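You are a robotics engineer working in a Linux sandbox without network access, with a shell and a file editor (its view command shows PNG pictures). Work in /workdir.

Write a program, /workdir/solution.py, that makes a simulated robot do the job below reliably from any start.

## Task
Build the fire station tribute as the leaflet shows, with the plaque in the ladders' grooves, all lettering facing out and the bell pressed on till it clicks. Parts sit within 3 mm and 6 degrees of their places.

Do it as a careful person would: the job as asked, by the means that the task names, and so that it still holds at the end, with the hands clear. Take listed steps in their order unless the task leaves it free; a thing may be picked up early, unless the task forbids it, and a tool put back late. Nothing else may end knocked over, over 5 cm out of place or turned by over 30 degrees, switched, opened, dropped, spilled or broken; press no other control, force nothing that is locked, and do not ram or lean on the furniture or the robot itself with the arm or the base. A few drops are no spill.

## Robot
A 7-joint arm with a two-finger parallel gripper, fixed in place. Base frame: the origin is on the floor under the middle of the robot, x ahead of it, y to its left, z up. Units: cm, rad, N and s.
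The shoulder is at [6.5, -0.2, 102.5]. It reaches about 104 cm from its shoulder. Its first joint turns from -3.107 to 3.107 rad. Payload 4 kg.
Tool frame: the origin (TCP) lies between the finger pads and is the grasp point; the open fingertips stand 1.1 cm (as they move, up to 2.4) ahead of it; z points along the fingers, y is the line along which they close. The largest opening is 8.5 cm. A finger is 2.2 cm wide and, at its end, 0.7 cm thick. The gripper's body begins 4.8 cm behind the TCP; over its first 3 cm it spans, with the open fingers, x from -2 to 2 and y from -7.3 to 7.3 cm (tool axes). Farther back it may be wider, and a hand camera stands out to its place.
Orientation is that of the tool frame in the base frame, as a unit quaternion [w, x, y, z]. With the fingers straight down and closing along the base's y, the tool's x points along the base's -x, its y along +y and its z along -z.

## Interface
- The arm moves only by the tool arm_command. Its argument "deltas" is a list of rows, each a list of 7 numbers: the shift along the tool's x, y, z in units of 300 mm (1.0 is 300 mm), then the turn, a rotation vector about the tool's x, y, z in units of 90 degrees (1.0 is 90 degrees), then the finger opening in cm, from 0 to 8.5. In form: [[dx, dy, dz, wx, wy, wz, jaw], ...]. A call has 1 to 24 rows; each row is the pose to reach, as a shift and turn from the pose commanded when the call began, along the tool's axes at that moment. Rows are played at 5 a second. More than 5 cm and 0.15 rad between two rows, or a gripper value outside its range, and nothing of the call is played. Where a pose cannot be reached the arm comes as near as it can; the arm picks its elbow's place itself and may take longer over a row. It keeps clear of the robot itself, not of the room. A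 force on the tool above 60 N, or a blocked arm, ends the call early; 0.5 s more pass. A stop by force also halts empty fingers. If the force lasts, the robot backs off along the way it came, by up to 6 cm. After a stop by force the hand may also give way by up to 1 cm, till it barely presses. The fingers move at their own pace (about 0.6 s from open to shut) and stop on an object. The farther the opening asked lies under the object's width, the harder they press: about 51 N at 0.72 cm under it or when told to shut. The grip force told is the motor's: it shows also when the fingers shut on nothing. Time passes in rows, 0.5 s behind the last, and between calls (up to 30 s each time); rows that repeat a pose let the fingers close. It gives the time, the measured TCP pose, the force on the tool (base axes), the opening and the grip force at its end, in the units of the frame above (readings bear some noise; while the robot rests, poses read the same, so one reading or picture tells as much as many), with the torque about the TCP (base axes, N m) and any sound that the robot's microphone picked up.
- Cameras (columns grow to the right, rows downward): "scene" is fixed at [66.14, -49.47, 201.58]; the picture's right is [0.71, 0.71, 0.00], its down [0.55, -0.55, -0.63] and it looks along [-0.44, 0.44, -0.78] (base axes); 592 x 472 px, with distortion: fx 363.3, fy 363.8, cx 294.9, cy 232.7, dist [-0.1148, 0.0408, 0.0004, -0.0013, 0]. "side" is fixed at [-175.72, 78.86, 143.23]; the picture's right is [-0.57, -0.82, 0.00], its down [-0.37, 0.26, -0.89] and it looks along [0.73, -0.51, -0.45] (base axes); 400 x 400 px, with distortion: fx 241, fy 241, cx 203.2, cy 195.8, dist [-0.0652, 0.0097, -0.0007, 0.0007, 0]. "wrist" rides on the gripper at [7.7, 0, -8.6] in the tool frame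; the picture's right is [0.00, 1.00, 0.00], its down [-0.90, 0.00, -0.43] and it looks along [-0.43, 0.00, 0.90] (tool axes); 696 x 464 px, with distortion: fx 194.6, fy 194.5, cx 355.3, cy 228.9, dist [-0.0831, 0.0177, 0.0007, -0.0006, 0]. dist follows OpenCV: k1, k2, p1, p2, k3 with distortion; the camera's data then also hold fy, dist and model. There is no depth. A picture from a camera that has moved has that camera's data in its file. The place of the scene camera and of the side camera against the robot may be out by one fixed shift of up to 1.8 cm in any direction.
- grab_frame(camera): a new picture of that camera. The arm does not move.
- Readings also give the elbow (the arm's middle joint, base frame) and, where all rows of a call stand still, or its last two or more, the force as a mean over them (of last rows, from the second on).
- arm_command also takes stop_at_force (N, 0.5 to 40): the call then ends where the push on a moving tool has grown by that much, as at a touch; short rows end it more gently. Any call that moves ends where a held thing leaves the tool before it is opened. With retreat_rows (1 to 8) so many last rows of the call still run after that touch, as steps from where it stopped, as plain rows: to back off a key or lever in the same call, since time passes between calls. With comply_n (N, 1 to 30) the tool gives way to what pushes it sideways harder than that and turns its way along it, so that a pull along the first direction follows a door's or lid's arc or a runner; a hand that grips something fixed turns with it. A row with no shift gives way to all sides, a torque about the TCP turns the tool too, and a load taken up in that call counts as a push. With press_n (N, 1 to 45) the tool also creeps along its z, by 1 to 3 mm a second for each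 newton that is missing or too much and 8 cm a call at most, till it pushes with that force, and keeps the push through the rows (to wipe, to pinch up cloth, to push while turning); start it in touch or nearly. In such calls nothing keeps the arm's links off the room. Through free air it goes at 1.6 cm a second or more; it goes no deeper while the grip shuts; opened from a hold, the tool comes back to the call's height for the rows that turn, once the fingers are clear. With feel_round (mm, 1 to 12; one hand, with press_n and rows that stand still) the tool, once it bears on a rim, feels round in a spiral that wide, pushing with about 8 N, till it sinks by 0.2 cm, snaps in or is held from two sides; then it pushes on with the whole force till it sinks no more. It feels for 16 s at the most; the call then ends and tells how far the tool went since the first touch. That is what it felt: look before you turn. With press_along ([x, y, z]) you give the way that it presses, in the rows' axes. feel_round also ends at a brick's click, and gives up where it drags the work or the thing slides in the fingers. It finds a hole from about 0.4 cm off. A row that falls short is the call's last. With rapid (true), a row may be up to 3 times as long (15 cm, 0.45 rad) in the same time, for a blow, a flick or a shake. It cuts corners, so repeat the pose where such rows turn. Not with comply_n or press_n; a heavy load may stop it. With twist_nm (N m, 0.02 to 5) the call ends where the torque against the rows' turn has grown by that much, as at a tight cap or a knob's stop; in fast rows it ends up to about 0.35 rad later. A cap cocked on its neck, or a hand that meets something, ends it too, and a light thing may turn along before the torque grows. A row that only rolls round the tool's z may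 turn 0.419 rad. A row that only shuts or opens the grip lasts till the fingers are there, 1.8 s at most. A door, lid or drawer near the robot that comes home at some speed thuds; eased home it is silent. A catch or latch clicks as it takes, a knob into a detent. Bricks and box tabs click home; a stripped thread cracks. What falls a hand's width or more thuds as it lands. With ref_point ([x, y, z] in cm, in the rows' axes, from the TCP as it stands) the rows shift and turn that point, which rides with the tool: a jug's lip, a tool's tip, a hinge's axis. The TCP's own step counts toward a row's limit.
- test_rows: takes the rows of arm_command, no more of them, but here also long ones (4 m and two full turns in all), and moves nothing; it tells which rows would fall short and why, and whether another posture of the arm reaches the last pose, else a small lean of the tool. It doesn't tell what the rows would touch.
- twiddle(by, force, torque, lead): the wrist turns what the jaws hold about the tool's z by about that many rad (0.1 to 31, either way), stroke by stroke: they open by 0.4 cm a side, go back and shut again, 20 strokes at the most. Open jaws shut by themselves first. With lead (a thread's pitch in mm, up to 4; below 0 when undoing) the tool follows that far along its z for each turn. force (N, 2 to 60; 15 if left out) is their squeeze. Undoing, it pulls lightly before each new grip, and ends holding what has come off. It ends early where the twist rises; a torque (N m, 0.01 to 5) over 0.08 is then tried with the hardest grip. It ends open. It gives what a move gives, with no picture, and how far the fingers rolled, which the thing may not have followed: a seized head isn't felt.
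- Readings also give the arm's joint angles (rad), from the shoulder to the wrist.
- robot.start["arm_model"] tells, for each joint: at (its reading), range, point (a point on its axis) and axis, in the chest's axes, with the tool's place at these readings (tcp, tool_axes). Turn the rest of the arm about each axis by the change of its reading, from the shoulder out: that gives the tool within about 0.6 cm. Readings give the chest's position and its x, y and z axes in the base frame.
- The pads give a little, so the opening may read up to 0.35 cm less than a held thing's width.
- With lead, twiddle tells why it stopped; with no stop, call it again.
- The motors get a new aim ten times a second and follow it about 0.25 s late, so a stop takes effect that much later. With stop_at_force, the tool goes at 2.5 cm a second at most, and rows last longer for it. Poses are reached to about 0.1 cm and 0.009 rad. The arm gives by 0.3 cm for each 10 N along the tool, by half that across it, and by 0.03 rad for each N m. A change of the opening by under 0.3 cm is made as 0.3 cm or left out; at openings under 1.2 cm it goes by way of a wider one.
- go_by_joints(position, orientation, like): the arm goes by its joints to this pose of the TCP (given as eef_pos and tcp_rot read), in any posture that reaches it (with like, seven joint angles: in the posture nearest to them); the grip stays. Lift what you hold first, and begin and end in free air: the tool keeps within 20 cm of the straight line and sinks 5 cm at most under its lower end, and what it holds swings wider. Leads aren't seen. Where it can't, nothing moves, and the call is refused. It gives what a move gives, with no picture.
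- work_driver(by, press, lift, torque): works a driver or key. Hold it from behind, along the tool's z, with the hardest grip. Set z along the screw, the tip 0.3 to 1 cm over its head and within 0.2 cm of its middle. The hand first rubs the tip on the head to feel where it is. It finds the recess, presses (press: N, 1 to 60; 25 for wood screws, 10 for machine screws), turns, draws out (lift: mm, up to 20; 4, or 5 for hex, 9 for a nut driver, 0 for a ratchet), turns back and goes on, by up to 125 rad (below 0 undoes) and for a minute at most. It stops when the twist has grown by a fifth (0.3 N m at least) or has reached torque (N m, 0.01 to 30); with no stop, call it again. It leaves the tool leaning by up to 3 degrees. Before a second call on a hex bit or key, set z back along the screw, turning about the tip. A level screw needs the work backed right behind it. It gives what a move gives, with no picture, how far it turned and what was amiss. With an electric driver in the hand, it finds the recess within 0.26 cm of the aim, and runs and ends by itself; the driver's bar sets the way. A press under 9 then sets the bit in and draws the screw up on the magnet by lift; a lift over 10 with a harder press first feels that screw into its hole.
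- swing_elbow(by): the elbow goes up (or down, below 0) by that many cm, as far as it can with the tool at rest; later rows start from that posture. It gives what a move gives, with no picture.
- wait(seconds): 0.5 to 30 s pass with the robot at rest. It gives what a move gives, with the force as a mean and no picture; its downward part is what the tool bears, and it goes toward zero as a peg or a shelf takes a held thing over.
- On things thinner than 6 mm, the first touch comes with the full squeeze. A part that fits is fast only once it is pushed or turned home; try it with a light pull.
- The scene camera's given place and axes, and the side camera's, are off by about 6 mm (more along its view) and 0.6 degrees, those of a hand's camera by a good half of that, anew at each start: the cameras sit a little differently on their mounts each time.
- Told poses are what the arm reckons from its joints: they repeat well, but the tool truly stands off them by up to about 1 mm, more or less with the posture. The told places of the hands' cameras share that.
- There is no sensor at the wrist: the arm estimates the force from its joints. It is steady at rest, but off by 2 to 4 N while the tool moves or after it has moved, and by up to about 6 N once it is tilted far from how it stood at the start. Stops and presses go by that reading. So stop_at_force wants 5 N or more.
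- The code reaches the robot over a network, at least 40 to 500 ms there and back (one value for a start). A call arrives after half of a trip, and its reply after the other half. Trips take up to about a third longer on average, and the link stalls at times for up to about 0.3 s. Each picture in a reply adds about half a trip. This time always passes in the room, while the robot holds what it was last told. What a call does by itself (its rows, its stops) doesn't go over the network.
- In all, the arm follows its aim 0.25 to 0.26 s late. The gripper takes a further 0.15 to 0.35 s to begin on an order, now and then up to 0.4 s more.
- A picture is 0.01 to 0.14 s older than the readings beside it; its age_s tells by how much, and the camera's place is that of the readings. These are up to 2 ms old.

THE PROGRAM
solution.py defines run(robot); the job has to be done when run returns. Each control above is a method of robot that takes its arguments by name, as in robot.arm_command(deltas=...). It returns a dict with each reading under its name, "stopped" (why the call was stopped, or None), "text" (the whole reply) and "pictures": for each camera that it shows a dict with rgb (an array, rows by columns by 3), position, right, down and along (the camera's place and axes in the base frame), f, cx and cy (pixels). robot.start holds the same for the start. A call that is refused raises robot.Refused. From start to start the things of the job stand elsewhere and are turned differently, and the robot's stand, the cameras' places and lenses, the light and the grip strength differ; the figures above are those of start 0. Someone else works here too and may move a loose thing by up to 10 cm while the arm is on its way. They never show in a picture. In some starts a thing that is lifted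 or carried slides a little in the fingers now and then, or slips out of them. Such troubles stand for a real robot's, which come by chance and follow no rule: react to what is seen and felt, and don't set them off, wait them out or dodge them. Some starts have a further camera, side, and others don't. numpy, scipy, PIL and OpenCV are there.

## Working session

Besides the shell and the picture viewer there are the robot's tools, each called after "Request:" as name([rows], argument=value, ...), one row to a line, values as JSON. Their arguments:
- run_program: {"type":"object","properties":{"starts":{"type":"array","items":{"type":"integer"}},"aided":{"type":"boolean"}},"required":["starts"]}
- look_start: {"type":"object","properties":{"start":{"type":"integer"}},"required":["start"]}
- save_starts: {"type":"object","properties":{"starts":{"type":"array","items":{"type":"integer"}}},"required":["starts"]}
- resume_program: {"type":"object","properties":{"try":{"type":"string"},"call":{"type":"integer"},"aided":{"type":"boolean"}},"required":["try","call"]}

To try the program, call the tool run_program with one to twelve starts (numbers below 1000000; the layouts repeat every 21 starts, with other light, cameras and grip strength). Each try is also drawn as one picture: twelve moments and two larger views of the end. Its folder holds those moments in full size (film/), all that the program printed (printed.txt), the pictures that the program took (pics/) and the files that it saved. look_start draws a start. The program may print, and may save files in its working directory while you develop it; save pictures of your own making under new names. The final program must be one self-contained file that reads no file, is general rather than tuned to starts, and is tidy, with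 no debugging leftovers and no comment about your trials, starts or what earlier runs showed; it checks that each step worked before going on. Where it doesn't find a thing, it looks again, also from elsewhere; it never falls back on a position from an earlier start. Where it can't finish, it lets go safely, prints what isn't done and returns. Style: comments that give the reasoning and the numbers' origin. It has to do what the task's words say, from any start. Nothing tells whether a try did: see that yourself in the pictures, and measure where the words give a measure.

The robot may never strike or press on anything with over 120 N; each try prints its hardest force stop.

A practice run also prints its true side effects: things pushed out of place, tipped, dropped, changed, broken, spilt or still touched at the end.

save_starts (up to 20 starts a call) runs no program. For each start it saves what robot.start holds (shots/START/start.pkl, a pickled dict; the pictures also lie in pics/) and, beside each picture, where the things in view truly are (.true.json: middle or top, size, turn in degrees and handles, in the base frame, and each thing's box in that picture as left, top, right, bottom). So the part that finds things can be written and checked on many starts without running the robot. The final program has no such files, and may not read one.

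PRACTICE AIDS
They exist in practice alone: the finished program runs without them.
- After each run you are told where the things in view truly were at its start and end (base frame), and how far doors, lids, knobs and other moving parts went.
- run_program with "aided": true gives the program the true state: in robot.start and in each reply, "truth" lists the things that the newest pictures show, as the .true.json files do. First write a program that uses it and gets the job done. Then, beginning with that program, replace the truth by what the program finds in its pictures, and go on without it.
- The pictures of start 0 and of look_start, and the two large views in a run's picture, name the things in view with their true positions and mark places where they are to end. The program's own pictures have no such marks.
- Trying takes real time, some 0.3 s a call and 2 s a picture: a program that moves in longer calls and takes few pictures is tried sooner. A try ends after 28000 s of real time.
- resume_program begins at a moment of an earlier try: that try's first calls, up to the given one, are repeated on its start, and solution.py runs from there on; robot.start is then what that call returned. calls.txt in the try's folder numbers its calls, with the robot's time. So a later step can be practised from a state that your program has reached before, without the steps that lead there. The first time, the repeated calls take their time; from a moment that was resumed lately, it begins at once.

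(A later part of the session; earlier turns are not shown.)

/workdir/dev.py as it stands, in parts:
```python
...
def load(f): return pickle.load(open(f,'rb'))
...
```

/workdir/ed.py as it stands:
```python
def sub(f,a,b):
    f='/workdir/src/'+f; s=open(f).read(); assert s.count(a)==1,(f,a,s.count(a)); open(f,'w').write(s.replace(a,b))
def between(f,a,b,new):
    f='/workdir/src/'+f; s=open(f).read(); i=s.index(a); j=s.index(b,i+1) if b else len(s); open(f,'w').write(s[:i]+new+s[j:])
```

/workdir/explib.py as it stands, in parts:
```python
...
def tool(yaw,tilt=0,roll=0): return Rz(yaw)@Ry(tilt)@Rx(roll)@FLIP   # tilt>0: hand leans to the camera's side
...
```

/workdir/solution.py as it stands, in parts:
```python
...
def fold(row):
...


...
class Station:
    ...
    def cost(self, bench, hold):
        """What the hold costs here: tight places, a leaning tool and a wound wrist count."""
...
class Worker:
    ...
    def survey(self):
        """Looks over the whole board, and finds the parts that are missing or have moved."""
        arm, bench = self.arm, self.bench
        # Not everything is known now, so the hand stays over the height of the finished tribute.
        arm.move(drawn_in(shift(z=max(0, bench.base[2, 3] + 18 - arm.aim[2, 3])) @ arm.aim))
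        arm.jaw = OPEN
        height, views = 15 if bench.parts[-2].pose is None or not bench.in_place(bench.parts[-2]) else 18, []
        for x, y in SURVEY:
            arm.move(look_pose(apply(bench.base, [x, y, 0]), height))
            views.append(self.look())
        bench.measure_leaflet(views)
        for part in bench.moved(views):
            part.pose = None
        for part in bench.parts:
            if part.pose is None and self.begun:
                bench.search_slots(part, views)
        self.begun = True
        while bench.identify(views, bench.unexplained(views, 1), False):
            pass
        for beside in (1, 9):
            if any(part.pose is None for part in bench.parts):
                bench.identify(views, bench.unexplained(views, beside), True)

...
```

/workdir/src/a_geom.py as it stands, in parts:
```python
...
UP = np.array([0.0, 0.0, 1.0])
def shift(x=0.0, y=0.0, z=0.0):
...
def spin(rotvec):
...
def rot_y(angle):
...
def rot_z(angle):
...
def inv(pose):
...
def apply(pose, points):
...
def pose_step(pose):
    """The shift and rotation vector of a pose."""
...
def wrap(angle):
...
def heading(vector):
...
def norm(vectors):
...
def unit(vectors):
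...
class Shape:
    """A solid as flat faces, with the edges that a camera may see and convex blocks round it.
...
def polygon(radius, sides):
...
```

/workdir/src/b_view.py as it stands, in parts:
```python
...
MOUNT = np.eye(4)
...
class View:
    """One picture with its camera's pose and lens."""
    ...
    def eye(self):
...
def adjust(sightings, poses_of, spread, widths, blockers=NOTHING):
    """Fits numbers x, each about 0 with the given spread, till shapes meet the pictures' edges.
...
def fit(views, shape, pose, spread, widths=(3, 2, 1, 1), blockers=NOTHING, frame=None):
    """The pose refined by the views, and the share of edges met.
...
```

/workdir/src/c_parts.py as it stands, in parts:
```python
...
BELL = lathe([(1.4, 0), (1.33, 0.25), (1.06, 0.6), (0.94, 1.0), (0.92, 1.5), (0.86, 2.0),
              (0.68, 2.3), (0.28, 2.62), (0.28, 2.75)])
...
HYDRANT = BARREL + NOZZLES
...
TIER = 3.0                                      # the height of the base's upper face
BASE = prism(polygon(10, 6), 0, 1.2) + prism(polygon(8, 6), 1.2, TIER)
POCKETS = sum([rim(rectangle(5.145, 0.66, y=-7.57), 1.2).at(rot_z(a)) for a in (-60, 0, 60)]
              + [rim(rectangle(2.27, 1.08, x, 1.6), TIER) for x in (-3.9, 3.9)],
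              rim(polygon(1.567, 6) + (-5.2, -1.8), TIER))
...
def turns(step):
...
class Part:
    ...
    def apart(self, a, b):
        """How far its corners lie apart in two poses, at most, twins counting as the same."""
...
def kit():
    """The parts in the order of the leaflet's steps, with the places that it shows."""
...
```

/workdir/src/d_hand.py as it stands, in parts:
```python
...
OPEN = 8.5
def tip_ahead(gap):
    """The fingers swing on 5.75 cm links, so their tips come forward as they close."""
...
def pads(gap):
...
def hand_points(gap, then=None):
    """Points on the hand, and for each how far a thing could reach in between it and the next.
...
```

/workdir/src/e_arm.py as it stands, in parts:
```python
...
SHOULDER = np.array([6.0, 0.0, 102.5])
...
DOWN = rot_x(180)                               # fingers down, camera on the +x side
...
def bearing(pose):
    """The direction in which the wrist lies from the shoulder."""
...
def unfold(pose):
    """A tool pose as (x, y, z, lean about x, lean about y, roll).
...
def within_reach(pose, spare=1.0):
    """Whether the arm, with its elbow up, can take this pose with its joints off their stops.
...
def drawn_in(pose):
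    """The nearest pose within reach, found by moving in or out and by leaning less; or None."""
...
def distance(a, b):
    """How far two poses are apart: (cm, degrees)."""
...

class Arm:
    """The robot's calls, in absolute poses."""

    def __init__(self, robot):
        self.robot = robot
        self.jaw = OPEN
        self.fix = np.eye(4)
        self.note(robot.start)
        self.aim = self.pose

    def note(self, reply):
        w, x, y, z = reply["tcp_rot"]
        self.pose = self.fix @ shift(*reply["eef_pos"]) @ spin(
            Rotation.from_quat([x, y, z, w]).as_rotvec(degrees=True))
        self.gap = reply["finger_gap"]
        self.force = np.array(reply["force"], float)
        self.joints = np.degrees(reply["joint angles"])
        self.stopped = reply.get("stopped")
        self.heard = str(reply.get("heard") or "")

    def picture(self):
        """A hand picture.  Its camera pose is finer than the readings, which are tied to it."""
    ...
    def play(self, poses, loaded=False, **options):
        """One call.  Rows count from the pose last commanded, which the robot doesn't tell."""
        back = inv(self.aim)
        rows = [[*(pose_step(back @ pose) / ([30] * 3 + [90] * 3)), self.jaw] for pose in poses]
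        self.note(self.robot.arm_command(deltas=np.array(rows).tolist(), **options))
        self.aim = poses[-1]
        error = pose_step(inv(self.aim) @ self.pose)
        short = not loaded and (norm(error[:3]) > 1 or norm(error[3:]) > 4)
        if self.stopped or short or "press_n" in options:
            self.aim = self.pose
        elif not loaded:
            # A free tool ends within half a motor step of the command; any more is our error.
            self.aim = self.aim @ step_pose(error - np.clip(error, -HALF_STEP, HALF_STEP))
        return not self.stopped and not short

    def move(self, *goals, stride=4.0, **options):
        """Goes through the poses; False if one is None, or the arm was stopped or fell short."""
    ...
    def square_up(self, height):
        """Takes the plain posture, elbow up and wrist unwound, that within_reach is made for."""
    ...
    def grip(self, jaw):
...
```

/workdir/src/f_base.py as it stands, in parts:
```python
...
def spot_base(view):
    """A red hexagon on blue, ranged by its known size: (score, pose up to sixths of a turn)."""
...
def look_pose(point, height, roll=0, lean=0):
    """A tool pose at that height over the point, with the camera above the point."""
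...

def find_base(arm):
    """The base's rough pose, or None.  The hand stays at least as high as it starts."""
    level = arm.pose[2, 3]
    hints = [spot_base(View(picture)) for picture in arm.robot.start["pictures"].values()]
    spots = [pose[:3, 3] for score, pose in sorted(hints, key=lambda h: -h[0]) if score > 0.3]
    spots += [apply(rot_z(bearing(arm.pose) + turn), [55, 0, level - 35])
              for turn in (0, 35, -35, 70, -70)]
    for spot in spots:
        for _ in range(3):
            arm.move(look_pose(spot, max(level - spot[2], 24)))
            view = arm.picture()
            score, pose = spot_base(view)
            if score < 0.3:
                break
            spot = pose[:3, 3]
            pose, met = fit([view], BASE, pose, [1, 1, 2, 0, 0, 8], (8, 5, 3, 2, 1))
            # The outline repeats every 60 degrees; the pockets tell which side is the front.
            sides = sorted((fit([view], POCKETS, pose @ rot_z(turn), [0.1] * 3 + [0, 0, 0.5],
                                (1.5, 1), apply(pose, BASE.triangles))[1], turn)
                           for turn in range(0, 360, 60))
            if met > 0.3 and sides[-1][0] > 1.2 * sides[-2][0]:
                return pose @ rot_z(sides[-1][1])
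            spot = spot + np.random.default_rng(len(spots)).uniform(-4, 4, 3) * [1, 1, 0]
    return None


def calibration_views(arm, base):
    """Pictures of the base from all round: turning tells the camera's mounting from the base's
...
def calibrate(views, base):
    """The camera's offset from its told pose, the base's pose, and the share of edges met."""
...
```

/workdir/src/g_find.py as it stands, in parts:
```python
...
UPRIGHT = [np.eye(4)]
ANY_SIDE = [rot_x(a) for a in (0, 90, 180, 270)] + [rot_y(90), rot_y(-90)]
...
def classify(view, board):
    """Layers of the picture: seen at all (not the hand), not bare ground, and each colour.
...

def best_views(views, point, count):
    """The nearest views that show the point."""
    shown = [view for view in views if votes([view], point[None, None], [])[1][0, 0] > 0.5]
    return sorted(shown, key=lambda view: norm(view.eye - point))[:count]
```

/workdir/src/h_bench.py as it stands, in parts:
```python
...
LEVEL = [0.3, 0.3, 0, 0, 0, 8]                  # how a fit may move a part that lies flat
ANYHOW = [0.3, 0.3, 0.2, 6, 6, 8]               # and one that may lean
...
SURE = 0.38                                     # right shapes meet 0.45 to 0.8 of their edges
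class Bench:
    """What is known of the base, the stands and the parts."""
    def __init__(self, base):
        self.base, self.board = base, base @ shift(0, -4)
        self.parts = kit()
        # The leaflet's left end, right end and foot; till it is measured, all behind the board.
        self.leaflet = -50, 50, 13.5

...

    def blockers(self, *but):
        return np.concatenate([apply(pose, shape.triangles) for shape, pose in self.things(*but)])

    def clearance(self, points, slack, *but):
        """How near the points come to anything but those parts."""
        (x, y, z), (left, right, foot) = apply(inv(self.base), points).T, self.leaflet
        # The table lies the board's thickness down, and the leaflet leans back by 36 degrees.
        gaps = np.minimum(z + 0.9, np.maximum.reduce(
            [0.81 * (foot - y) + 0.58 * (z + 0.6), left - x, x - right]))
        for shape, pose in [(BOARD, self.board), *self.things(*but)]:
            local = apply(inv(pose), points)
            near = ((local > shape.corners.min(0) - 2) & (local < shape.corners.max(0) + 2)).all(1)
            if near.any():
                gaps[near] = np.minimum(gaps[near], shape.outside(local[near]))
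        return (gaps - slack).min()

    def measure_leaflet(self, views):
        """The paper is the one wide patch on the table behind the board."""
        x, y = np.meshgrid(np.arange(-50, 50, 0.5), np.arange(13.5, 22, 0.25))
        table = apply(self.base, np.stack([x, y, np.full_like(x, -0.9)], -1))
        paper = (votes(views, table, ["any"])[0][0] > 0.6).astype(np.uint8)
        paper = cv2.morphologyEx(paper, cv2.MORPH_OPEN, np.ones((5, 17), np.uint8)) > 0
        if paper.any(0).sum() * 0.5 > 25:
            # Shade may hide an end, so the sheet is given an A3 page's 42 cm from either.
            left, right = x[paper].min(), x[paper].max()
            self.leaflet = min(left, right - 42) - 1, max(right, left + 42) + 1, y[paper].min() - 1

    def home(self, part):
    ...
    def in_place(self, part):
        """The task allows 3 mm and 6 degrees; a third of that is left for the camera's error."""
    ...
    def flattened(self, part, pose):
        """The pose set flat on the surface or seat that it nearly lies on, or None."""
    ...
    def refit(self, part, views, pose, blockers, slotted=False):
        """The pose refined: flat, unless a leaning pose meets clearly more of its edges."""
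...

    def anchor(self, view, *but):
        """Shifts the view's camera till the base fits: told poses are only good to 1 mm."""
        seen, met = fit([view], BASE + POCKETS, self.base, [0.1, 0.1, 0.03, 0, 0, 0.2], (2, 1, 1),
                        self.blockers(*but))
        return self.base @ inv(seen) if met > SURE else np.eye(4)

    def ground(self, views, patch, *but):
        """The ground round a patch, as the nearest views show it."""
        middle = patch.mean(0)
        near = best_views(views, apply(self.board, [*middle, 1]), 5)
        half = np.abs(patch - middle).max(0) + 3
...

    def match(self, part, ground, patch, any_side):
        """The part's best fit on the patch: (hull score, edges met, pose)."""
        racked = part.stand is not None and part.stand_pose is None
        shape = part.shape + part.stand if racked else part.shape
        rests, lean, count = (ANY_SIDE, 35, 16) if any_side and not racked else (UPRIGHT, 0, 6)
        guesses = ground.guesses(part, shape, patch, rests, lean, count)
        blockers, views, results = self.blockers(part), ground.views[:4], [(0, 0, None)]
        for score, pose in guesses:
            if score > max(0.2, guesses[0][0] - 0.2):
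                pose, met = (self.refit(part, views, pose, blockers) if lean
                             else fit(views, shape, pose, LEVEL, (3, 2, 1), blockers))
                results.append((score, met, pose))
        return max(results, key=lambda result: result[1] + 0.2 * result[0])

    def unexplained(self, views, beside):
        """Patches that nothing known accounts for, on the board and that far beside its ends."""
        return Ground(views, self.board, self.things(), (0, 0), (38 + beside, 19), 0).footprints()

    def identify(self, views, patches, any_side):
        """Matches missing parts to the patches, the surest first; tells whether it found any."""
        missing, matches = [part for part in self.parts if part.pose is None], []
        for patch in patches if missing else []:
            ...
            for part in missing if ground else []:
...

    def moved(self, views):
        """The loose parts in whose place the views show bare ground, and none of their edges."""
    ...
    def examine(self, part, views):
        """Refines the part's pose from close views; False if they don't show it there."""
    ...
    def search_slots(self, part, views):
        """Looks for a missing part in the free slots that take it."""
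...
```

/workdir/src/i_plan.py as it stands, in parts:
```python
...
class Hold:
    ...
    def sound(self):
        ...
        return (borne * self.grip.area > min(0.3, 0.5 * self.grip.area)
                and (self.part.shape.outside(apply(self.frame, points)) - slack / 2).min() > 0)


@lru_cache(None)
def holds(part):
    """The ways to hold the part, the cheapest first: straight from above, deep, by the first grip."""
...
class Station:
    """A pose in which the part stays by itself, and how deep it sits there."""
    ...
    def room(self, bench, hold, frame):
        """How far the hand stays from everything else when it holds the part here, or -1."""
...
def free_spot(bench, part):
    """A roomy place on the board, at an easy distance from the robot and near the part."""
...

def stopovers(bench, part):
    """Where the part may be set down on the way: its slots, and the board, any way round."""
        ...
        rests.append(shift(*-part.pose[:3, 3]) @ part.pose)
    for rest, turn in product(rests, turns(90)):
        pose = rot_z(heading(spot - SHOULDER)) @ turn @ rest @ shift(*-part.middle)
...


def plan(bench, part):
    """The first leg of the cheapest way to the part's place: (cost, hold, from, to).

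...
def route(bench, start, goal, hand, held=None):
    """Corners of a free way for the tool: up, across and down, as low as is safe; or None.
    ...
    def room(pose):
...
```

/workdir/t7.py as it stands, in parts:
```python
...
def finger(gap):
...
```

```bash
cd /workdir && python - <<'E'
from ed import *
# ---- bench
sub('h_bench.py','''        self.leaflet = -50, 50, 13.5''','''        self.leaflet = -50, 50, 17.5''')
sub('h_bench.py','apply(inv(self.base), points).T, self.leaflet','apply(inv(self.board), points).T, self.leaflet')
sub('h_bench.py','np.arange(13.5, 22, 0.25)','np.arange(17.5, 26, 0.25)')
sub('h_bench.py','table = apply(self.base,','table = apply(self.board,')
between('h_bench.py','    def anchor(','    def ground(','''    def move_base(self, pose):
        """Notes the base's new place on the board; what is on the base has gone along."""
        pose = shift(z=self.board[2, 3] - pose[2, 3]) @ pose
        for part in self.parts:
            if part.pose is not None and self.on_base(part.centre):
                part.pose = pose @ inv(self.base) @ part.pose
        self.base = pose

    def on_base(self, point):
        return norm((point - self.base[:3, 3])[:2]) < 8.7

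    def anchor(self, views):
        """Follows the base, which is loose; False if no view shows it about where it was.

        Told poses are only good to 1 mm, so each view is then shifted till it agrees.
        """
        blockers = self.blockers()
        fits = [(view, *fit([view], BASE + POCKETS, self.base, [0.2, 0.2, 0.03, 0, 0, 0.5],
                            (5, 3, 2, 1, 1), blockers)) for view in views]
        trace("anchor", None, met=np.array([f[2] for f in fits]), d=np.array([pose_step(inv(self.base) @ f[1])[[0, 1, 2, 5]] for f in fits]).ravel())
        fits = [(view, pose) for view, pose, met in fits if met > SURE]
        if fits:
            self.move_base(fits[-1][1])
        for view, pose in fits:
            view.camera = self.base @ inv(pose) @ view.camera
        return bool(fits)

''')
between('h_bench.py','    def match(','    def unexplained(','''    def match(self, part, ground, patch, any_side):
        """The part's best fit on the patch: (hull score, edges met, pose)."""
        racked = part.stand is not None and part.stand_pose is None
        shape = part.shape + part.stand if racked else part.shape
        guesses = ground.guesses(part, shape, patch, UPRIGHT, 0, 6)
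        if any_side and not racked:
            guesses += (ground.guesses(part, shape, patch, ANY_SIDE, 0, 8)
                        + ground.guesses(part, shape, patch, ANY_SIDE, 35, 16))
        blockers, views, results = self.blockers(part), ground.views[:4], [(0, 0, None)]
        for score, pose in guesses:
            if score > max(0.2, max(score for score, _ in guesses) - 0.2):
                pose, met = (self.refit(part, views, pose, blockers) if any_side and not racked
                             else fit(views, shape, pose, LEVEL, (3, 2, 1), blockers))
                results.append((score, met, pose))
        return max(results, key=lambda result: result[1] + 0.2 * result[0])

''')
# ---- base finding
between('f_base.py','def find_base(','    for spot in spots:','''def find_base(arm, spots, level):
    """The base's rough pose, or None; the hand looks at the spots, and round them, from that level."""
    spots = spots + [apply(rot_z(bearing(arm.pose) + turn), [55, 0, level - 35])
                     for turn in (0, 35, -35, 70, -70)]
''')
# ---- arm
sub('e_arm.py','''class Arm:
    """The robot's calls, in absolute poses."""

    def __init__(self, robot):
        self.robot = robot
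        self.jaw = OPEN
''','''class Dropped(Exception):
    """The part has left the fingers."""


class Arm:
    """The robot's calls, in absolute poses.  span is the opening on a held part, else None."""

    def __init__(self, robot):
        self.robot = robot
        self.jaw, self.span, self.clicks = OPEN, None, 0
''')
sub('e_arm.py','''        self.heard = str(reply.get("heard") or "")
''','''        self.clicks += any(word in str(reply.get("heard")) for word in ("snap", "click"))
''')
sub('e_arm.py','''        return not self.stopped and not short
''','''        if self.span is not None and self.gap < 0.5 * self.span:
            self.span = None
            raise Dropped
        return not self.stopped and not short
''')
E
cat > src/j_work.py <<'E'


# ---------------------------------------------------------------------------------------------
# The work
# ---------------------------------------------------------------------------------------------

ATTEMPTS = 12                                   # picks per part, those for turning it over included
SURVEY = ((0, -21), (-15, -21), (-32, -20), (-34, 0), (-14, 3), (14, 3), (34, 0), (32, -20),
          (15, -21))
# The slots leave under 1 mm of play, so tries round a missed one lie about that far apart.
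HOPS = np.r_[[(0, 0)], polygon(0.1, 4)[[1, 3, 0, 2]], polygon(0.19, 8)[[2, 6, 1, 5, 3, 7, 0, 4]]]


class Stuck(Exception):
    """The job can't go on; the text tells why."""


class Worker:
    """Looks, picks and places.  held is the part in the fingers and grasp its pose in the tool."""

    def __init__(self, arm, bench, offset):
        self.arm, self.bench, self.offset = arm, bench, offset
        self.held = self.grasp = None
        self.clicked = False
        self.random = np.random.default_rng(0)

    # Going about and looking

    def look(self):
        view = self.arm.picture()
        view.camera = view.told @ self.offset
        view.layers = classify(view, self.bench.board)
        return view

    def rise(self, height):
        """Straight up, till the tool is at least that high over the board."""
        arm = self.arm
        arm.move(drawn_in(shift(z=max(0, self.bench.board[2, 3] + height - arm.aim[2, 3])) @ arm.aim))

    def travel(self, goal, jaw=None, feeling=True):
        """Goes to the pose by a free way; False if there is none, or the arm didn't get there.

        The fingers go to a new opening once they are up.  The way down ends at a touch, since
        something may have been put there, or the held part may have slid down.
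        """
        arm = self.arm
        hand = hand_points(round(min(max(arm.gap, 0), OPEN), 1), jaw)
        corners = route(self.bench, arm.aim, goal, hand, self.held and (self.held, self.grasp))
        if corners is None:
            trace("noroute", self.held)
            return False
        if jaw is not None and abs(jaw - arm.jaw) > 0.05:
            if len(corners) > 1 and not arm.move(corners.pop(0), stride=3.0):
                return False
            arm.jaw = jaw
        if not feeling:
            return arm.move(*corners, stride=3.0)
        return ((len(corners) < 2 or arm.move(*corners[:-1], stride=3.0))
                and arm.move(goal, stride=1.5, stop_at_force=12))

    def look_from(self, eye, yaw):
        """A picture from above that point, as low as is safe, or None."""
        points, slack = hand_points(0.0, OPEN)
        for height in np.arange(11, 22, 1.5):
            pose = drawn_in(shift(*eye[:2], self.bench.board[2, 3] + height) @ rot_z(yaw)
                            @ shift(-MOUNT[0, 3]) @ DOWN)
            if pose is not None and self.bench.clearance(apply(pose, points), slack) > 1.2:
                return self.look() if self.travel(pose, OPEN, feeling=False) else None
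        return None

    def look_at(self, point, sides):
        """Pictures of the point from 11 cm to each of those sides (headings), the nearer first."""
        views, outward = [], heading(point - SHOULDER)
        for side in sorted(wrap(np.array(sides) - outward),
                           key=lambda side: abs(side - unfold(self.arm.aim)[5])):
            # Where the wrist can't face the point, the camera looks past the outside of a finger.
            roll = side if abs(side) < 135 else side - 70 * np.sign(side)
            view = self.look_from(point + apply(rot_z(outward + side), [11, 0, 0]), outward + roll)
            if view is not None:
                views.append(view)
        return views

    def follow_base(self, views):
        """False if the views don't show the base in its place; it is then found anew."""
        bench = self.bench
        if bench.anchor(views):
            return True
        self.rise(24)
        base = find_base(self.arm, [bench.base[:3, 3]], bench.board[2, 3] + 24)
        if base is None:
            raise Stuck("can't find the base any more")
        bench.move_base(base)
        bench.anchor([self.look()])
        return False

    def survey(self, first=False):
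        """Looks over the whole board, and finds the parts that are missing or have moved."""
        arm, bench = self.arm, self.bench
        # Not everything is known now, so the hand stays over all that can stand by this time.
        height, views = 19 if bench.in_place(bench.parts[-2]) else 15, []
        self.rise(height)
        arm.jaw = OPEN
        for x, y in SURVEY:
            arm.move(look_pose(apply(bench.board, [x, y + 8, 0]), height))
            views.append(self.look())
        if first:
            bench.measure_leaflet(views)
            while bench.identify(views, bench.unexplained(views, 1), False):
                pass
        else:
            self.follow_base(best_views(views, bench.base[:3, 3], 2))
            for part in bench.moved(views):
                part.pose = None
            for part in bench.missing():
                bench.search_slots(part, views)
        for beside in (1, 9):
            if bench.missing():
                bench.identify(views, bench.unexplained(views, beside), True)

    def inspect(self, part, turn=35):
        """Looks at the part from two sides, and checks that its neighbours are still there."""
        bench = self.bench
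        if part.pose is None:
            return False
        front = heading(-part.pose[:3, 1 if abs(part.pose[2, 1]) < 0.7 else 0]) + turn
        views = self.look_at(part.centre, (front, front + 180))
        if views and bench.on_base(part.centre) and not self.follow_base(views):
            return False
        if not views or not bench.examine(part, views):
            part.pose = None
        for other in bench.moved(views):
            other.pose = None
        return part.pose is not None

    def locate(self, part):
        """Confirms the part's pose from close by; what isn't where it was is searched for."""
        bench = self.bench
        for turn in (35, -35, 65, -65, 10):
            missing = len(bench.missing())
            if self.inspect(part, turn) and len(bench.missing()) == missing:
                return
            trace("lost", part, lost=[other.name for other in bench.missing()])
            self.survey()
        if not self.inspect(part):
            raise Stuck(f"can't find the {part.name}")

    # Picking

    def pick(self, hold, station):
        """Takes the part and lifts it free; False if it isn't in the fingers."""
        arm, bench, part = self.arm, self.bench, hold.part
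        back = shift(z=-hold.back)
        if not self.travel(part.pose @ hold.frame @ back, hold.opening):
            return False
        # Seen from here, the errors of the arm's posture drop out.  It may also have been moved.
        view, blockers = self.look(), bench.blockers(part)
        flat = bench.flattened(part, part.pose) is not None
        pose, met = fit([view], part.shape, part.pose, np.array(LEVEL if flat else ANYHOW) / 4,
                        (4, 3, 2, 1), blockers, shift(*part.centre))
        trace("before", part, view=view, pose=pose, met=met, w=hold.grip.width, lean=np.degrees(np.arccos(min(1, -arm.pose[2, 2]))))
        if met < 0.3 or part.apart(pose, part.pose) > 0.5:
            return False
        part.pose = pose
        arm.move(pose @ hold.frame @ back, stride=1.5)
        if arm.move(pose @ hold.frame, stride=0.5, stop_at_force=8):
            arm.grip(0)
            trace("grip", part, gap=arm.gap, width=hold.grip.width)
            if -0.3 < arm.gap - hold.grip.width < (0.5 if hold.canted else 0.25):
                self.held, self.grasp = part, hold.centred(inv(arm.pose) @ part.pose)
                arm.span, part.pose = arm.gap, None
                arm.move(shift(z=station.depth + 0.9) @ arm.aim, stride=0.8)
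                return True
        trace("missed", part, stopped=arm.stopped)
        arm.grip(hold.opening)
        arm.move(arm.aim @ back, stride=1.5)
        return False

    # Placing

    def tool_for(self, pose):
        """The tool pose that puts the held part in this pose."""
        return pose @ inv(self.grasp)

    def height(self, pose):
        """How far the held part's lowest point is over where it would be in this pose."""
        now, then = (apply(p, self.held.shape.corners)[:, 2].min()
                     for p in (self.arm.pose @ self.grasp, pose))
        return now - then

    def settle(self, pose):
        """Brings the held part to the pose, sideways to a third of a millimetre; False if blocked.

        The motors move in steps of about 1 mm and half a degree, more than the slots' play.  Each
        new approach ends at another place between the steps, so it is made till one ends well.
        """
        arm, goal = self.arm, self.tool_for(pose)
        for attempt in range(16):
            wobble = self.random.uniform(-1, 1, 3) * [1.5, 1.5, 4]
            detour = [shift(z=0.7) @ goal @ spin(wobble)] if attempt else []
            if not arm.move(*detour, goal, stride=1.5) or self.height(pose) > 0.4:
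                return False
            if norm((arm.pose @ self.grasp - pose)[:2, 3]) < 0.025 + 0.003 * attempt:
                break
        return True

    def lower(self, pose, beyond=0.15):
        """Straight down towards the pose, to a touch; tells how high the part still is."""
        arm = self.arm
        arm.move(shift(z=-self.height(pose) - beyond) @ arm.pose, stride=0.3, stop_at_force=6)
        trace("lower", self.held, height=self.height(pose), stopped=bool(arm.stopped),
              off=pose_step(inv(pose) @ arm.pose @ self.grasp))
        return self.height(pose)

    def hover(self, station):
        """Carries the part over the slot, and looks how exactly the two lie."""
        bench, part = self.bench, self.held
        on_base = inv(bench.base) @ station.pose
        for _ in range(2):
            if not self.travel(self.tool_for(shift(z=station.depth + 0.9) @ station.pose)):
                return False
            view = self.look()
            # A thin part may lean by a degree or two between the pads; that shows well from here.
            pose, met = fit([view], part.shape, view.tool @ self.grasp, [0, 0.04, 0, 1.5, 0, 0.7],
                            (2, 1, 1), frame=view.tool)
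            trace("hover", part, view=view, held=self.grasp, met=met, d=pose_step(inv(view.tool) @ pose @ inv(self.grasp))[[1, 3, 5]])
            if met > SURE:
                self.grasp = inv(view.tool) @ pose
            if station.stand is not None:
                station.pose, _ = fit([view], station.stand, station.pose, [0.1, 0.1, 0, 0, 0, 1])
                return True
            found = self.follow_base([view])
            station.pose = bench.base @ on_base
            if found:
                return True
        return False

    def insert(self, station):
        """Lowers the part into its slot; where it meets the rim, it feels and tries round it."""
        arm, depth = self.arm, station.depth
        # The bell's catch stops it 1.5 mm short.  Only a low slot is firm enough to be felt for.
        snug = 0.35 if self.held.shape is BELL else 0.2
        low = station.pose[2, 3] - self.bench.board[2, 3] + depth < TIER + 0.1
        for attempt, hop in enumerate(HOPS[:5] if low else HOPS):
            seat = station.pose @ shift(*hop)
            if not self.settle(shift(z=depth + 0.3) @ seat):
                return False
            height = self.lower(seat)
            on_rim = height > snug and -0.25 < height - depth < 0.15
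            if on_rim and low and attempt == 2:
                arm.play([arm.aim] * 2, press_n=10, feel_round=3, press_along=list(-arm.pose[2, :3]))
                height = self.height(seat)
                trace("feel", self.held, height=height, off=pose_step(inv(seat) @ arm.pose @ self.grasp))
            if height < snug:
                return True
            arm.move(shift(z=max(0.3, depth + 0.5 - height)) @ arm.pose, stride=0.8)
            if not on_rim:
                return False
            if low and attempt == 2 and not self.hover(station):
                return False
        return False

    def gauge(self, station):
        """Finds how the part sits in the fingers, by standing it on the bare board.

        A picture can't tell a slide along its line of sight; the touch settles that.
        """
        bench, part = self.bench, self.held
        spot, views = free_spot(bench, part), []
        stands = [resting(part, turn @ station.pose, spot) for turn in turns(45)]
        stands.sort(key=lambda pose: distance(self.tool_for(pose), self.arm.aim)[1])
        stand = next((pose for pose in stands if within_reach(self.tool_for(pose))), stands[0])
        if not self.travel(self.tool_for(shift(z=2.5) @ stand)):
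            raise Stuck(f"found no way to carry the {part.name}")
        views.append(self.look())
        self.lower(stand, 2.0)
        views.append(self.look())
        old = self.grasp
        self.grasp = slid(views, part, self.grasp, spot[2])
        trace("gauge", part, view=views[-1], held=self.grasp, d=pose_step(self.grasp @ inv(old)))

    def press(self):
        """Presses the bell on till it clicks, with 55 N at most, and takes the load off again.

        The arm gives by 2.5 mm for each 3 N or so, partly sideways, which is made up for.
        """
        arm, clicks = self.arm, self.arm.clicks
        aim = start = arm.pose
        idle = arm.force[2]
        for _ in range(24):
            aim = shift(*(start[:3, 3] - arm.pose[:3, 3])[:2], -0.25) @ aim
            arm.play([aim] * 3, loaded=True)
            trace("press", self.held, force=arm.force, clicks=arm.clicks, off=pose_step(inv(start) @ arm.pose))
            if arm.clicks > clicks or arm.stopped or arm.force[2] - idle > 52:
                break
        self.clicked = arm.clicks > clicks
        eased = shift(z=arm.pose[2, 3] - start[2, 3]) @ start
        arm.play([*between(arm.aim, eased, 0.4), eased, eased], loaded=True)
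        trace("eased", self.held, force=arm.force, off=pose_step(inv(start) @ arm.pose))

    def release(self, hold):
        arm, part = self.arm, self.held
        part.pose, self.held, arm.span = arm.pose @ self.grasp, None, None
        arm.grip(hold.opening)
        arm.move(arm.aim @ shift(z=-hold.back), stride=1.5)

    def place(self, hold, station):
        """Sets the part in at the station, or else down on the board."""
        for tries_left in (3, 2, 1, 0):
            if not station.depth:
                if self.travel(self.tool_for(shift(z=0.9) @ station.pose)):
                    self.lower(station.pose, 0.6)
                    break
            elif self.hover(station) and self.insert(station):
                if station.final and self.held.shape is BELL:
                    self.press()
                break
            self.gauge(station)
            if not tries_left or station.room(self.bench, hold, inv(self.grasp)) < 0:
                break
            self.arm.move(shift(z=1) @ self.arm.aim)
        self.release(hold)

    def done(self, part):
        return self.bench.in_place(part) and (part.shape is not BELL or self.clicked)

    def build(self, part):
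        """Brings one part to its place."""
        bench = self.bench
        for _ in range(ATTEMPTS):
            self.locate(part)
            trace("seen", part, pose=part.pose, off=pose_step(inv(bench.home(part)) @ part.pose))
            if self.done(part) or self.clicked:
                return
            _, hold, start, end = plan(bench, part)
            if hold is None:
                raise Stuck(f"found no way to take the {part.name}")
            try:
                if self.pick(hold, start):
                    self.place(hold, end)
            except Dropped:
                trace("dropped", part)
                self.held = None
        raise Stuck(f"the {part.name} didn't go into its place")


def run(robot):
    arm = Arm(robot)
    arm.square_up(110)
    hints = sorted((spot_base(View(picture)) for picture in robot.start["pictures"].values()),
                   key=lambda hint: -hint[0])
    base = find_base(arm, [pose[:3, 3] for score, pose in hints if score > 0.3], arm.pose[2, 3])
    offset, base, met = calibrate(calibration_views(arm, base), base)
    bench = Bench(base)
    worker = Worker(arm, bench, offset)
    trace("start", None, worker=worker, met=met)
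    worker.survey(first=True)
    for part in bench.parts:
        worker.build(part)
    worker.rise(22)
E
python - <<'E'
from ed import *
sub('j_work.py','''SURVEY = ((0, -21), (-15, -21), (-32, -20), (-34, 0), (-14, 3), (14, 3), (34, 0), (32, -20),
          (15, -21))''','''SURVEY = ((0, -13), (-15, -13), (-32, -12), (-34, 8), (-14, 11), (14, 11), (34, 8), (32, -12),
          (15, -13))''')
sub('j_work.py','[x, y + 8, 0]','[x, y, 0]')
sub('h_bench.py','''    def blockers(self''','''    def missing(self):
        return [part for part in self.parts if part.pose is None]

    def blockers(self''')
sub('h_bench.py','missing, matches = [part for part in self.parts if part.pose is None], []','missing, matches = self.missing(), []')
sub('i_plan.py','''@lru_cache(None)
def holds(part):''','''    def centred(self, pose):
        """The part's pose in the tool once the pads have pushed it to their middle and squared it."""
        if self.canted:
            return pose
        spot = apply(inv(pose @ self.grip.frame), [0, 0, tip_ahead(self.closed) - 0.4]) * [1, 0, 1]
        spot = apply(pose @ self.grip.frame, spot)
        across = (pose @ self.grip.frame)[:3, 1]
        turn = np.degrees(np.cross(across, [0, np.sign(across[1]), 0]))
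        if self.part.shape in (HYDRANT, BELL):
            turn[2] = 0                         # a round part isn't turned by the pads
        return shift(spot[0], 0, spot[2]) @ spin(turn) @ shift(*-spot) @ pose


@lru_cache(None)
def holds(part):''')
s=open('/workdir/src/i_plan.py').read().replace('''.min() > 0)


    def centred''','''.min() > 0)

    def centred'''); open('/workdir/src/i_plan.py','w').write(s)
between('i_plan.py','    for rest, turn in product(rests, turns(90)):','def plan(','''    return stations + [Station(resting(part, rot_z(heading(spot - SHOULDER)) @ turn @ rest, spot))
                       for rest, turn in product(rests, turns(90))]


''')
sub('i_plan.py','def stopovers(','''def resting(part, turned, spot):
    """The pose in which the part, turned so, touches the board with its middle over the spot."""
    pose = shift(*-apply(turned, part.middle)) @ turned
    return shift(*spot - UP * apply(pose, part.shape.corners)[:, 2].min()) @ pose


def stopovers(''')
sub('g_find.py','def best_views(','''def slid(views, part, grasp, floor):
    """A held part's pose in the tool, after it may have slid or turned between the pads.

    In the last view it touches the floor, which leaves a shift along the pads and a turn open.
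    """
    tools = [view.tool for view in views]

    def grasp_of(x):
        pose = tools[-1] @ shift(x[0], 0, 1.5) @ rot_y(x[1]) @ shift(z=-1.5) @ grasp
        sink = apply(pose, part.shape.corners)[:, 2].min() - floor
        return shift(z=-sink / tools[-1][2, 2]) @ inv(tools[-1]) @ pose

    # Edges that run across the pads are few, but they alone show a slide, so they count again.
    runs = unit(part.shape.edges[:, 1] - part.shape.edges[:, 0]) @ grasp[1, :3]
    across = Shape(part.shape.faces, part.shape.edges[np.abs(runs) > 0.6], part.shape.crease[np.abs(runs) > 0.6])
    results = []
    for start in product(np.linspace(-1.2, 1.2, 7), np.linspace(-24, 24, 7)):
        def poses_of(x):
            return [tool @ grasp_of(x + start) for tool in tools]
        x, met = adjust([(view, part.shape) for view in views], poses_of, [0.2, 4], (3, 2, 1))
        x = x + start
        _, met_across = adjust([(view, across) for view in views], lambda _: poses_of(x - start), [0], (1,))
        results.append((met + met_across - 0.05 * abs(x[0]) - 0.003 * abs(x[1]), grasp_of(x)))
    return max(results, key=lambda result: result[0])[1]


def best_views(''')
E
cat > rec.py <<'E'


# ---- development only: records the calls, and logs against the truth ----
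import pickle, time, traceback
np.set_printoptions(precision=2, suppress=True, linewidth=200)
LOG, CALLS, STATE, TRUTH, MARKS = [], [], {}, {}, []
KEYS = dict(zip([p.name for p in kit()], ['black name', 'gold name', 'white name', 'two', 'four', 'hydrant', 'ladder', 'ladder', 'finished', 'beam', 'bell']))


def true_of(part, near):
    c = [t for t in TRUTH.get('now', []) if KEYS[part.name] in t['name']]
    return min(c, key=lambda t: norm(np.array(t['centre']) - near)) if c else None


def trace(tag, part, view=None, worker=None, **k):
    if worker is not None:
        STATE['w'] = worker
    w = STATE.get('w')
    text = f"{len(CALLS):4d} {part.name[:12] if part else '':13s}{tag:8s}"
    pose = k.pop('pose', None)
    if 'held' in k:
        pose = w.arm.pose @ k.pop('held')
    if w is not None:
        b = w.bench
        MARKS.append(dict(n=len(CALLS), tag=tag, part=part and part.name, pose=pose, base=b.base, board=b.board, leaflet=b.leaflet, offset=w.offset,
                          grasp=w.grasp, aim=w.arm.aim, parts=[(p.pose, p.stand_pose, p.face, p.fallen) for p in b.parts]))
    if pose is not None:
        c = apply(pose, part.middle); t = true_of(part, c)
        if t: text += f" err{c - t['centre']} yaw{wrap(heading(pose[:3, 0]) - t['yaw']):.0f} tilt{t['tilt']}"
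    text += ' ' + ' '.join(f'{a}={round(float(b), 2) if isinstance(b, (float, np.floating)) else b}' for a, b in k.items())
    LOG.append(text)
    if STATE.get('echo'): print(text, flush=True)


class Recorder:
    def __init__(self, robot):
        self.robot, self.Refused, self.start = robot, robot.Refused, robot.start
        CALLS.append(('start', {}, self.pack(robot.start)))

    def pack(self, o, pictures=True):
        o = dict(o)
        if 'truth' in o:
            tr = o['truth']; tr = tr['things'] if isinstance(tr, dict) else tr
            if tr: TRUTH['now'] = tr
        if not STATE.get('keep'):
            o['pictures'] = {c: dict(p, rgb=cv2.imencode('.png', p['rgb'])[1]) for c, p in (o.get('pictures') or {}).items() if pictures}
        return o

    def __getattr__(self, name):
        def call(**k):
            o = getattr(self.robot, name)(**k)
            CALLS.append((name, k, self.pack(o, name == 'grab_frame') if not STATE.get('keep') else (self.pack(o), None)[1]))
            if o.get('heard') or o.get('stopped') and k.get('stop_at_force') != 6:
                trace('event', None, heard=o.get('heard'), stopped=(o.get('stopped') or '')[:70], guard=k.get('stop_at_force'))
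            return o
        return call


real_run = run


def run(robot):
    t = time.process_time()
    try:
        real_run(Recorder(robot))
    except Exception as e:
        LOG.append(traceback.format_exc()); print(repr(e))
    open('log.txt', 'w').write('\n'.join(LOG) + '\n')
    pickle.dump(CALLS, open('calls.pkl', 'wb'))
    pickle.dump(MARKS, open('marks.pkl', 'wb'))
    print('cpu', round(time.process_time() - t), {tag: sum(m['tag'] == tag for m in MARKS) for tag in ('lost', 'dropped', 'gauge', 'feel', 'missed', 'noroute', 'hover', 'lower')})
E
./mk.sh rec.py && python -c "import solution" && cat > q.py <<'E'
from replay import *
import time
rng=np.random.default_rng(1)
P={p.name:p for p in kit()}
for run in ('016_start0','016_start6'):
  base,VV=load(f'runs/{run}/views.pkl')
  for n,tag,name,d,pose in VV:
    if tag!='gripped' or 'white' in name or 'right' in name: continue
    v=View.__new__(View); v.__dict__.update(d); v.rgb=v.rgb.astype(np.float32); p=P[name]
    g=inv(v.tool)@pose; floor=apply(pose,p.shape.corners)[:,2].min()
    e=rng.uniform(-1,1,3)*[.7,.7,12]
    t=time.time(); r=slid([v],p,shift(e[0],0,e[1]+1.5)@rot_y(e[2])@shift(z=-1.5)@g,floor)
    print(name[:10],e,'->',(r-g)[:3,3],pose_step(r@inv(g))[4].round(1),round(time.time()-t,1))
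E
python q.py
```

```text
black name [ 0.02  0.63 -8.54] -> [ 0.37 -0.   -0.51] -11.7 0.3
gold name  [ 0.63 -0.26 -1.84] -> [ 0.53  0.   -0.24] 5.5 0.3
digit 2 [ 0.46 -0.13  1.19] -> [ 0.01  0.   -0.01] 0.5 0.5
digit 4 [-0.66  0.35  0.92] -> [ 0.02 -0.   -0.01] -0.9 0.4
hydrant [-0.24  0.4  -4.72] -> [-0.02 -0.   -0.01] 0.2 1.0
hydrant [-0.07 -0.51 -2.33] -> [-0.08  0.   -0.  ] -0.3 1.1
left ladde [-0.42 -0.33  6.01] -> [-0.37  0.   -0.04] -2.3 0.5
plaque [-0.31 -0.02 11.54] -> [ 0.25  0.   -0.15] 2.8 0.3
beam [0.65 0.31 0.99] -> [ 0.02  0.   -0.01] -0.1 0.4
bell [-0.31 -0.48 11.28] -> [ 0.01  0.   -0.03] 1.3 0.3
black name [ 0.02 -0.54  2.96] -> [ 0.24  0.   -0.58] -13.3 0.3
gold name  [ 0.39  0.16 10.02] -> [ 0.6   0.   -0.82] 19.5 0.3
digit 2 [-0.64  0.04 -0.98] -> [-0.01  0.   -0.01] 0.4 0.4
digit 4 [-0.61  0.2   8.46] -> [-0.02  0.   -0.03] -1.5 0.4
digit 4 [ 0.13 -0.34  8.16] -> [-0.05 -0.   -0.04] -2.1 0.4
digit 4 [0.01 0.02 6.07] -> [-0.02  0.   -0.  ] -0.0 0.4
hydrant [-0.49  0.45  4.4 ] -> [-0.03  0.   -0.04] -1.6 1.2
left ladde [ 0.4  -0.43  7.26] -> [-0.03  0.   -0.  ] 0.0 0.5
plaque [-0.43 -0.59  8.53] -> [ 0.87 -0.   -0.45] 8.7 0.3
beam [ 0.51  0.53 -0.67] -> [0.04 0.   0.  ] 0.3 0.4
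```

```bash
cd /workdir && python - <<'E'
from ed import *
between('g_find.py','def slid(','def best_views(','''def slid(view, part, pose):
    """The pose of a part that stands between the open fingers, anywhere along their pads."""
    along = unit(np.cross(view.tool[:3, 1], UP))
    # Edges that run across the pads are few, but they alone show such a shift, so they count again.
    shape = part.shape
    crossing = np.abs(unit(shape.edges[:, 1] - shape.edges[:, 0]) @ pose[:3, :3].T @ along) < 0.7
    crossing &= np.abs(shape.edges[:, 1, 2] - shape.edges[:, 0, 2]) < 0.1
    across, results = Shape(shape.faces, shape.edges[crossing], shape.crease[crossing]), []
    for way in np.linspace(-1.5, 1.5, 13):
        option, met = fit([view], shape, shift(*way * along) @ pose, [0.12, 0.12, 0, 0, 0, 3], (2, 1, 1))
        results.append((met + fit([view], across, option, [0] * 6, (1,))[1] - 0.06 * abs(way), option))
    return max(results, key=lambda result: result[0])[1]


''')
between('j_work.py','    def pick(self','    # Placing','''    def take(self, hold, depth):
        """Closes on the part and lifts it out of that depth; False if it isn't in the fingers."""
        arm, part = self.arm, hold.part
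        if arm.move(part.pose @ hold.frame, stride=0.5, stop_at_force=8):
            arm.grip(0)
            trace("grip", part, gap=arm.gap, width=hold.grip.width)
            if -0.3 < arm.gap - hold.grip.width < (0.5 if hold.canted else 0.25):
                self.held, self.grasp = part, hold.centred(inv(arm.pose) @ part.pose)
                arm.span, part.pose = arm.gap, None
                arm.move(shift(z=depth + 0.9) @ arm.aim, stride=0.8)
                return True
        trace("missed", part, stopped=arm.stopped)
        self.release(hold)
        return False

    def pick(self, hold, station):
        """Goes to the part, makes sure of its place, and takes it."""
        arm, bench, part = self.arm, self.bench, hold.part
        back = shift(z=-hold.back)
        if not self.travel(part.pose @ hold.frame @ back, hold.opening):
            return False
        # Seen from here, the errors of the arm's posture drop out.  It may also have been moved.
        view, blockers = self.look(), bench.blockers(part)
        flat = bench.flattened(part, part.pose) is not None
        pose, met = fit([view], part.shape, part.pose, np.array(LEVEL if flat else ANYHOW) / 4,
                        (4, 3, 2, 1), blockers, shift(*part.centre))
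        trace("before", part, view=view, pose=pose, met=met, w=hold.grip.width, lean=np.degrees(np.arccos(min(1, -arm.pose[2, 2]))))
        if met < 0.3 or part.apart(pose, part.pose) > 0.5:
            return False
        part.pose = pose
        arm.move(pose @ hold.frame @ back, stride=1.5)
        return self.take(hold, station.depth)

    def let_go(self, hold):
        if self.held:
            self.held.pose, self.held, self.arm.span = self.arm.pose @ self.grasp, None, None
        self.arm.grip(hold.opening)

    def release(self, hold):
        self.let_go(hold)
        self.arm.move(self.arm.aim @ shift(z=-hold.back), stride=1.5)

''')
between('j_work.py','    def gauge(self','    def press(self','''    def set_down(self, hold, pose):
        """Stands the part on the bare board, turned as in the pose but for its heading."""
        bench, part = self.bench, self.held
        spot = free_spot(bench, part)
        places = [Station(resting(part, turn @ pose, spot)) for turn in turns(45)]
        place = min(places, key=lambda place: min(place.cost(bench, hold), 99)
                    + distance(self.tool_for(place.pose), self.arm.aim)[1] / 200)
        for _ in range(3):
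            if self.travel(self.tool_for(shift(z=2) @ place.pose)):
                self.lower(place.pose, 1.5)
                return place.pose
            self.arm.move(shift(z=2) @ self.arm.aim)
        raise Stuck(f"found no way to carry the {part.name}")

    def retake(self, hold, pose):
        """Takes the part afresh where it was set down, since it may have slid in the fingers.

        Let go, it settles flat, and the open fingers stay round it so that it can't topple.
        """
        part = self.held
        self.let_go(hold)
        view = self.look()
        part.pose = slid(view, part, pose)
        trace("gauge", part, view=view, pose=part.pose, d=pose_step(inv(pose) @ part.pose))
        return self.take(hold, 0)

''')
between('j_work.py','    def release(self, hold):\n        arm, part','    def done(self','''    def place(self, hold, station):
        """Sets the part in at the station, or else down on the board."""
        for tries_left in (3, 2, 1, 0):
            if not station.depth:
                if self.travel(self.tool_for(shift(z=0.9) @ station.pose)):
                    self.lower(station.pose, 0.6)
                    break
            elif self.hover(station) and self.insert(station):
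                if station.final and self.held.shape is BELL:
                    self.press()
                break
            pose = self.set_down(hold, station.pose)
            if tries_left and not self.retake(hold, pose):
                return
        self.release(hold)

''')
E
cat > sab.py <<'E'


# ---- development only: makes trouble on purpose ----
def sabotage(mode, only=None, seed=0):
    rng, done = np.random.default_rng(seed), set()
    take, travel, build = Worker.take, Worker.travel, Worker.build

    def bad_take(self, hold, depth):
        part = hold.part
        if mode == 'slide' and part.name not in done and (only is None or part.name in only):
            # grips the part off its intended hold, and believes the intended one
            done.add(part.name)
            e = rng.uniform([-.5, .1, -8], [.5, .45 if part.size[2] < 3 or part.shape is HYDRANT else .7, 8])
            real = part.pose
            part.pose = real @ hold.frame @ shift(e[0], 0, 1.5 - e[1]) @ rot_y(e[2]) @ shift(z=-1.5) @ inv(hold.frame)
            trace('sabotage', part, e=e)
        return take(self, hold, depth)

    def bad_travel(self, goal, jaw=None, feeling=True):
        part = self.held
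        if mode == 'drop' and part and part.name not in done and (only is None or part.name in only):
            done.add(part.name)
            c = route(self.bench, self.arm.aim, goal, hand_points(round(self.arm.gap, 1)), (part, self.grasp))
            share = rng.uniform(.1, .9)
            self.arm.move(c[0], fold(unfold(c[0]) * (1 - share) + unfold(c[-2]) * share))
            trace('sabotage', part, share=share, z=self.arm.pose[2, 3])
            self.arm.grip(self.arm.gap + 1.5)
        return travel(self, goal, jaw, feeling)

    def bad_play(self, poses, loaded=False, **k):
        opened = self.span is not None and self.jaw > 0
        r = play(self, poses, loaded, **k)
        if opened:
            self.span = None; self.grip(0); raise Dropped
        return r
    play = Arm.play
    Worker.take, Worker.travel, Arm.play = bad_take, bad_travel, bad_play
E
cat > mk.sh <<'E'
#!/bin/bash
# ./mk.sh "rec.py sab.py" "extra python line"
cat src/*.py $1 > solution.py; [ -n "$2" ] && printf '\n%s\n' "$2" >> solution.py; python -c "import solution"
E
./mk.sh "rec.py sab.py" "sabotage('slide')"
```

```text
(no output)
```

Request:
run_program(starts=[0,4], aided=true)

```text
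start 0: the program ran to its end; ended at 183 s after 91 calls; force stops 0; side effects: none; picture: runs/017_start0/film.png
truly, at the start (base frame, cm): black name plate middle [33.8, 62.8, 76.4], turned -45.0 degrees; gold name plate middle [23.9, 52.9, 76.4], turned -45.0 degrees; white name plate middle [28.8, 57.8, 76.4], turned -45.0 degrees; gold number two block middle [15.5, 53.2, 75.6], turned -93.0 degrees; gold number four block middle [62.8, 21.1, 75.6], turned 107.0 degrees; grooved model ladder middle [64.9, 37.3, 79.7], turned -45.0 degrees; grooved model ladder middle [70.2, 32.0, 79.7], turned -45.0 degrees; finished plaque middle [61.4, 28.2, 78.6], turned -45.0 degrees; red top beam middle [52.3, 16.1, 75.9], turned -50.0 degrees; yellow model hydrant middle [34.3, 67.1, 77.6], turned 33.0 degrees; gold model bell middle [35.3, 38.7, 76.3], turned 127.0 degrees; blue project board middle [46.2, 43.4, 75.1], turned -45.0 degrees; large red hexagon base middle [49.0, 46.2, 76.4], turned -45.0 degrees
truly, at the end (base frame, cm): black name plate middle [41.6, 48.8, 77.3], turned -103.0 degrees; gold name plate middle [23.9, 52.9, 76.4], turned -45.0 degrees; white name plate middle [28.8, 57.9, 76.4], turned -45.0 degrees; gold number two block middle [15.5, 53.2, 75.6], turned -93.0 degrees; gold number four block middle [62.8, 21.1, 75.6], turned 107.0 degrees; grooved model ladder middle [64.9, 37.4, 79.7], turned -45.0 degrees; grooved model ladder middle [70.2, 32.0, 79.7], turned -45.0 degrees; finished plaque middle [61.4, 28.2, 78.6], turned -45.0 degrees; red top beam middle [52.3, 16.1, 75.9], turned -50.0 degrees; yellow model hydrant middle [34.3, 67.1, 77.6], turned 33.0 degrees; gold model bell middle [35.3, 38.7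, 76.3], turned 127.0 degrees; large red hexagon base middle [49.0, 46.2, 76.4], turned -45.0 degrees; blue project board middle [46.2, 43.4, 75.1], turned -45.0 degrees; leaflet middle [63.3, 69.3, 87.3], turned -49.0 degrees; small red hexagon middle [16.5, 91.4, 74.8], turned -45.0 degrees; black packet middle [23.2, 97.4, 74.9], turned -42.0 degrees
Stuck('found no way to take the black name plate')
cpu 29 {'lost': 1, 'dropped': 1, 'gauge': 0, 'feel': 0, 'missed': 0, 'noroute': 0, 'hover': 1, 'lower': 3}

start 4: the program ran to its end; ended at 224 s after 90 calls; force stops 0; side effects: none; picture: runs/017_start4/film.png
truly, at the start (base frame, cm): black name plate middle [37.3, 52.2, 76.4], turned -45.0 degrees; gold name plate middle [27.4, 42.3, 76.4], turned -45.0 degrees; white name plate middle [32.4, 47.2, 76.4], turned -45.0 degrees; gold number two block middle [29.2, 34.6, 75.6], turned 177.0 degrees; gold number four block middle [40.3, 46.0, 75.6], turned 90.0 degrees; grooved model ladder middle [68.4, 26.7, 79.7], turned -45.0 degrees; grooved model ladder middle [73.7, 21.4, 79.7], turned -45.0 degrees; finished plaque middle [64.9, 17.5, 78.6], turned -45.0 degrees; red top beam middle [57.6, 11.5, 75.9], turned -75.0 degrees; yellow model hydrant middle [40.9, 54.0, 77.6], turned -91.0 degrees; gold model bell middle [34.6, 25.5, 76.3], turned 171.0 degrees; blue project board middle [49.7, 32.7, 75.1], turned -45.0 degrees; large red hexagon base middle [52.5, 35.6, 76.4], turned -45.0 degrees
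truly, at the end (base frame, cm): black name plate middle [42.1, 43.5, 75.9], turned 7.0 degrees; gold name plate middle [27.4, 42.3, 76.4], turned -45.0 degrees; white name plate middle [32.4, 47.2, 76.4], turned -45.0 degrees; gold number two block middle [29.2, 34.6, 75.6], turned 177.0 degrees; gold number four block middle [40.3, 46.0, 75.6], turned 90.0 degrees; grooved model ladder middle [68.4, 26.7, 79.7], turned -45.0 degrees; grooved model ladder middle [73.7, 21.4, 79.7], turned -45.0 degrees; finished plaque middle [64.9, 17.5, 78.6], turned -45.0 degrees; red top beam middle [57.6, 11.5, 75.9], turned -75.0 degrees; yellow model hydrant middle [40.9, 54.0, 77.6], turned -91.0 degrees; gold model bell middle [34.6, 25.5, 76.3], turned 171.0 degrees; large red hexagon base middle [52.5, 35.6, 76.4], turned -45.0 degrees; blue project board middle [49.7, 32.7, 75.1], turned -45.0 degrees; leaflet middle [77.3, 47.6, 87.3], turned -42.0 degrees; small red hexagon middle [20.0, 80.8, 74.8], turned -45.0 degrees; black packet middle [26.8, 86.8, 74.9], turned -42.0 degrees
truly, parts that move: brown kit box left front ear turns from 90 (shut) to 0 (open) degrees: -0 at the start, -0 to -0 on the way, -0 at the end
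Stuck('found no way to take the black name plate')
cpu 34 {'lost': 1, 'dropped': 1, 'gauge': 0, 'feel': 0, 'missed': 1, 'noroute': 0, 'hover': 0, 'lower': 0}
```

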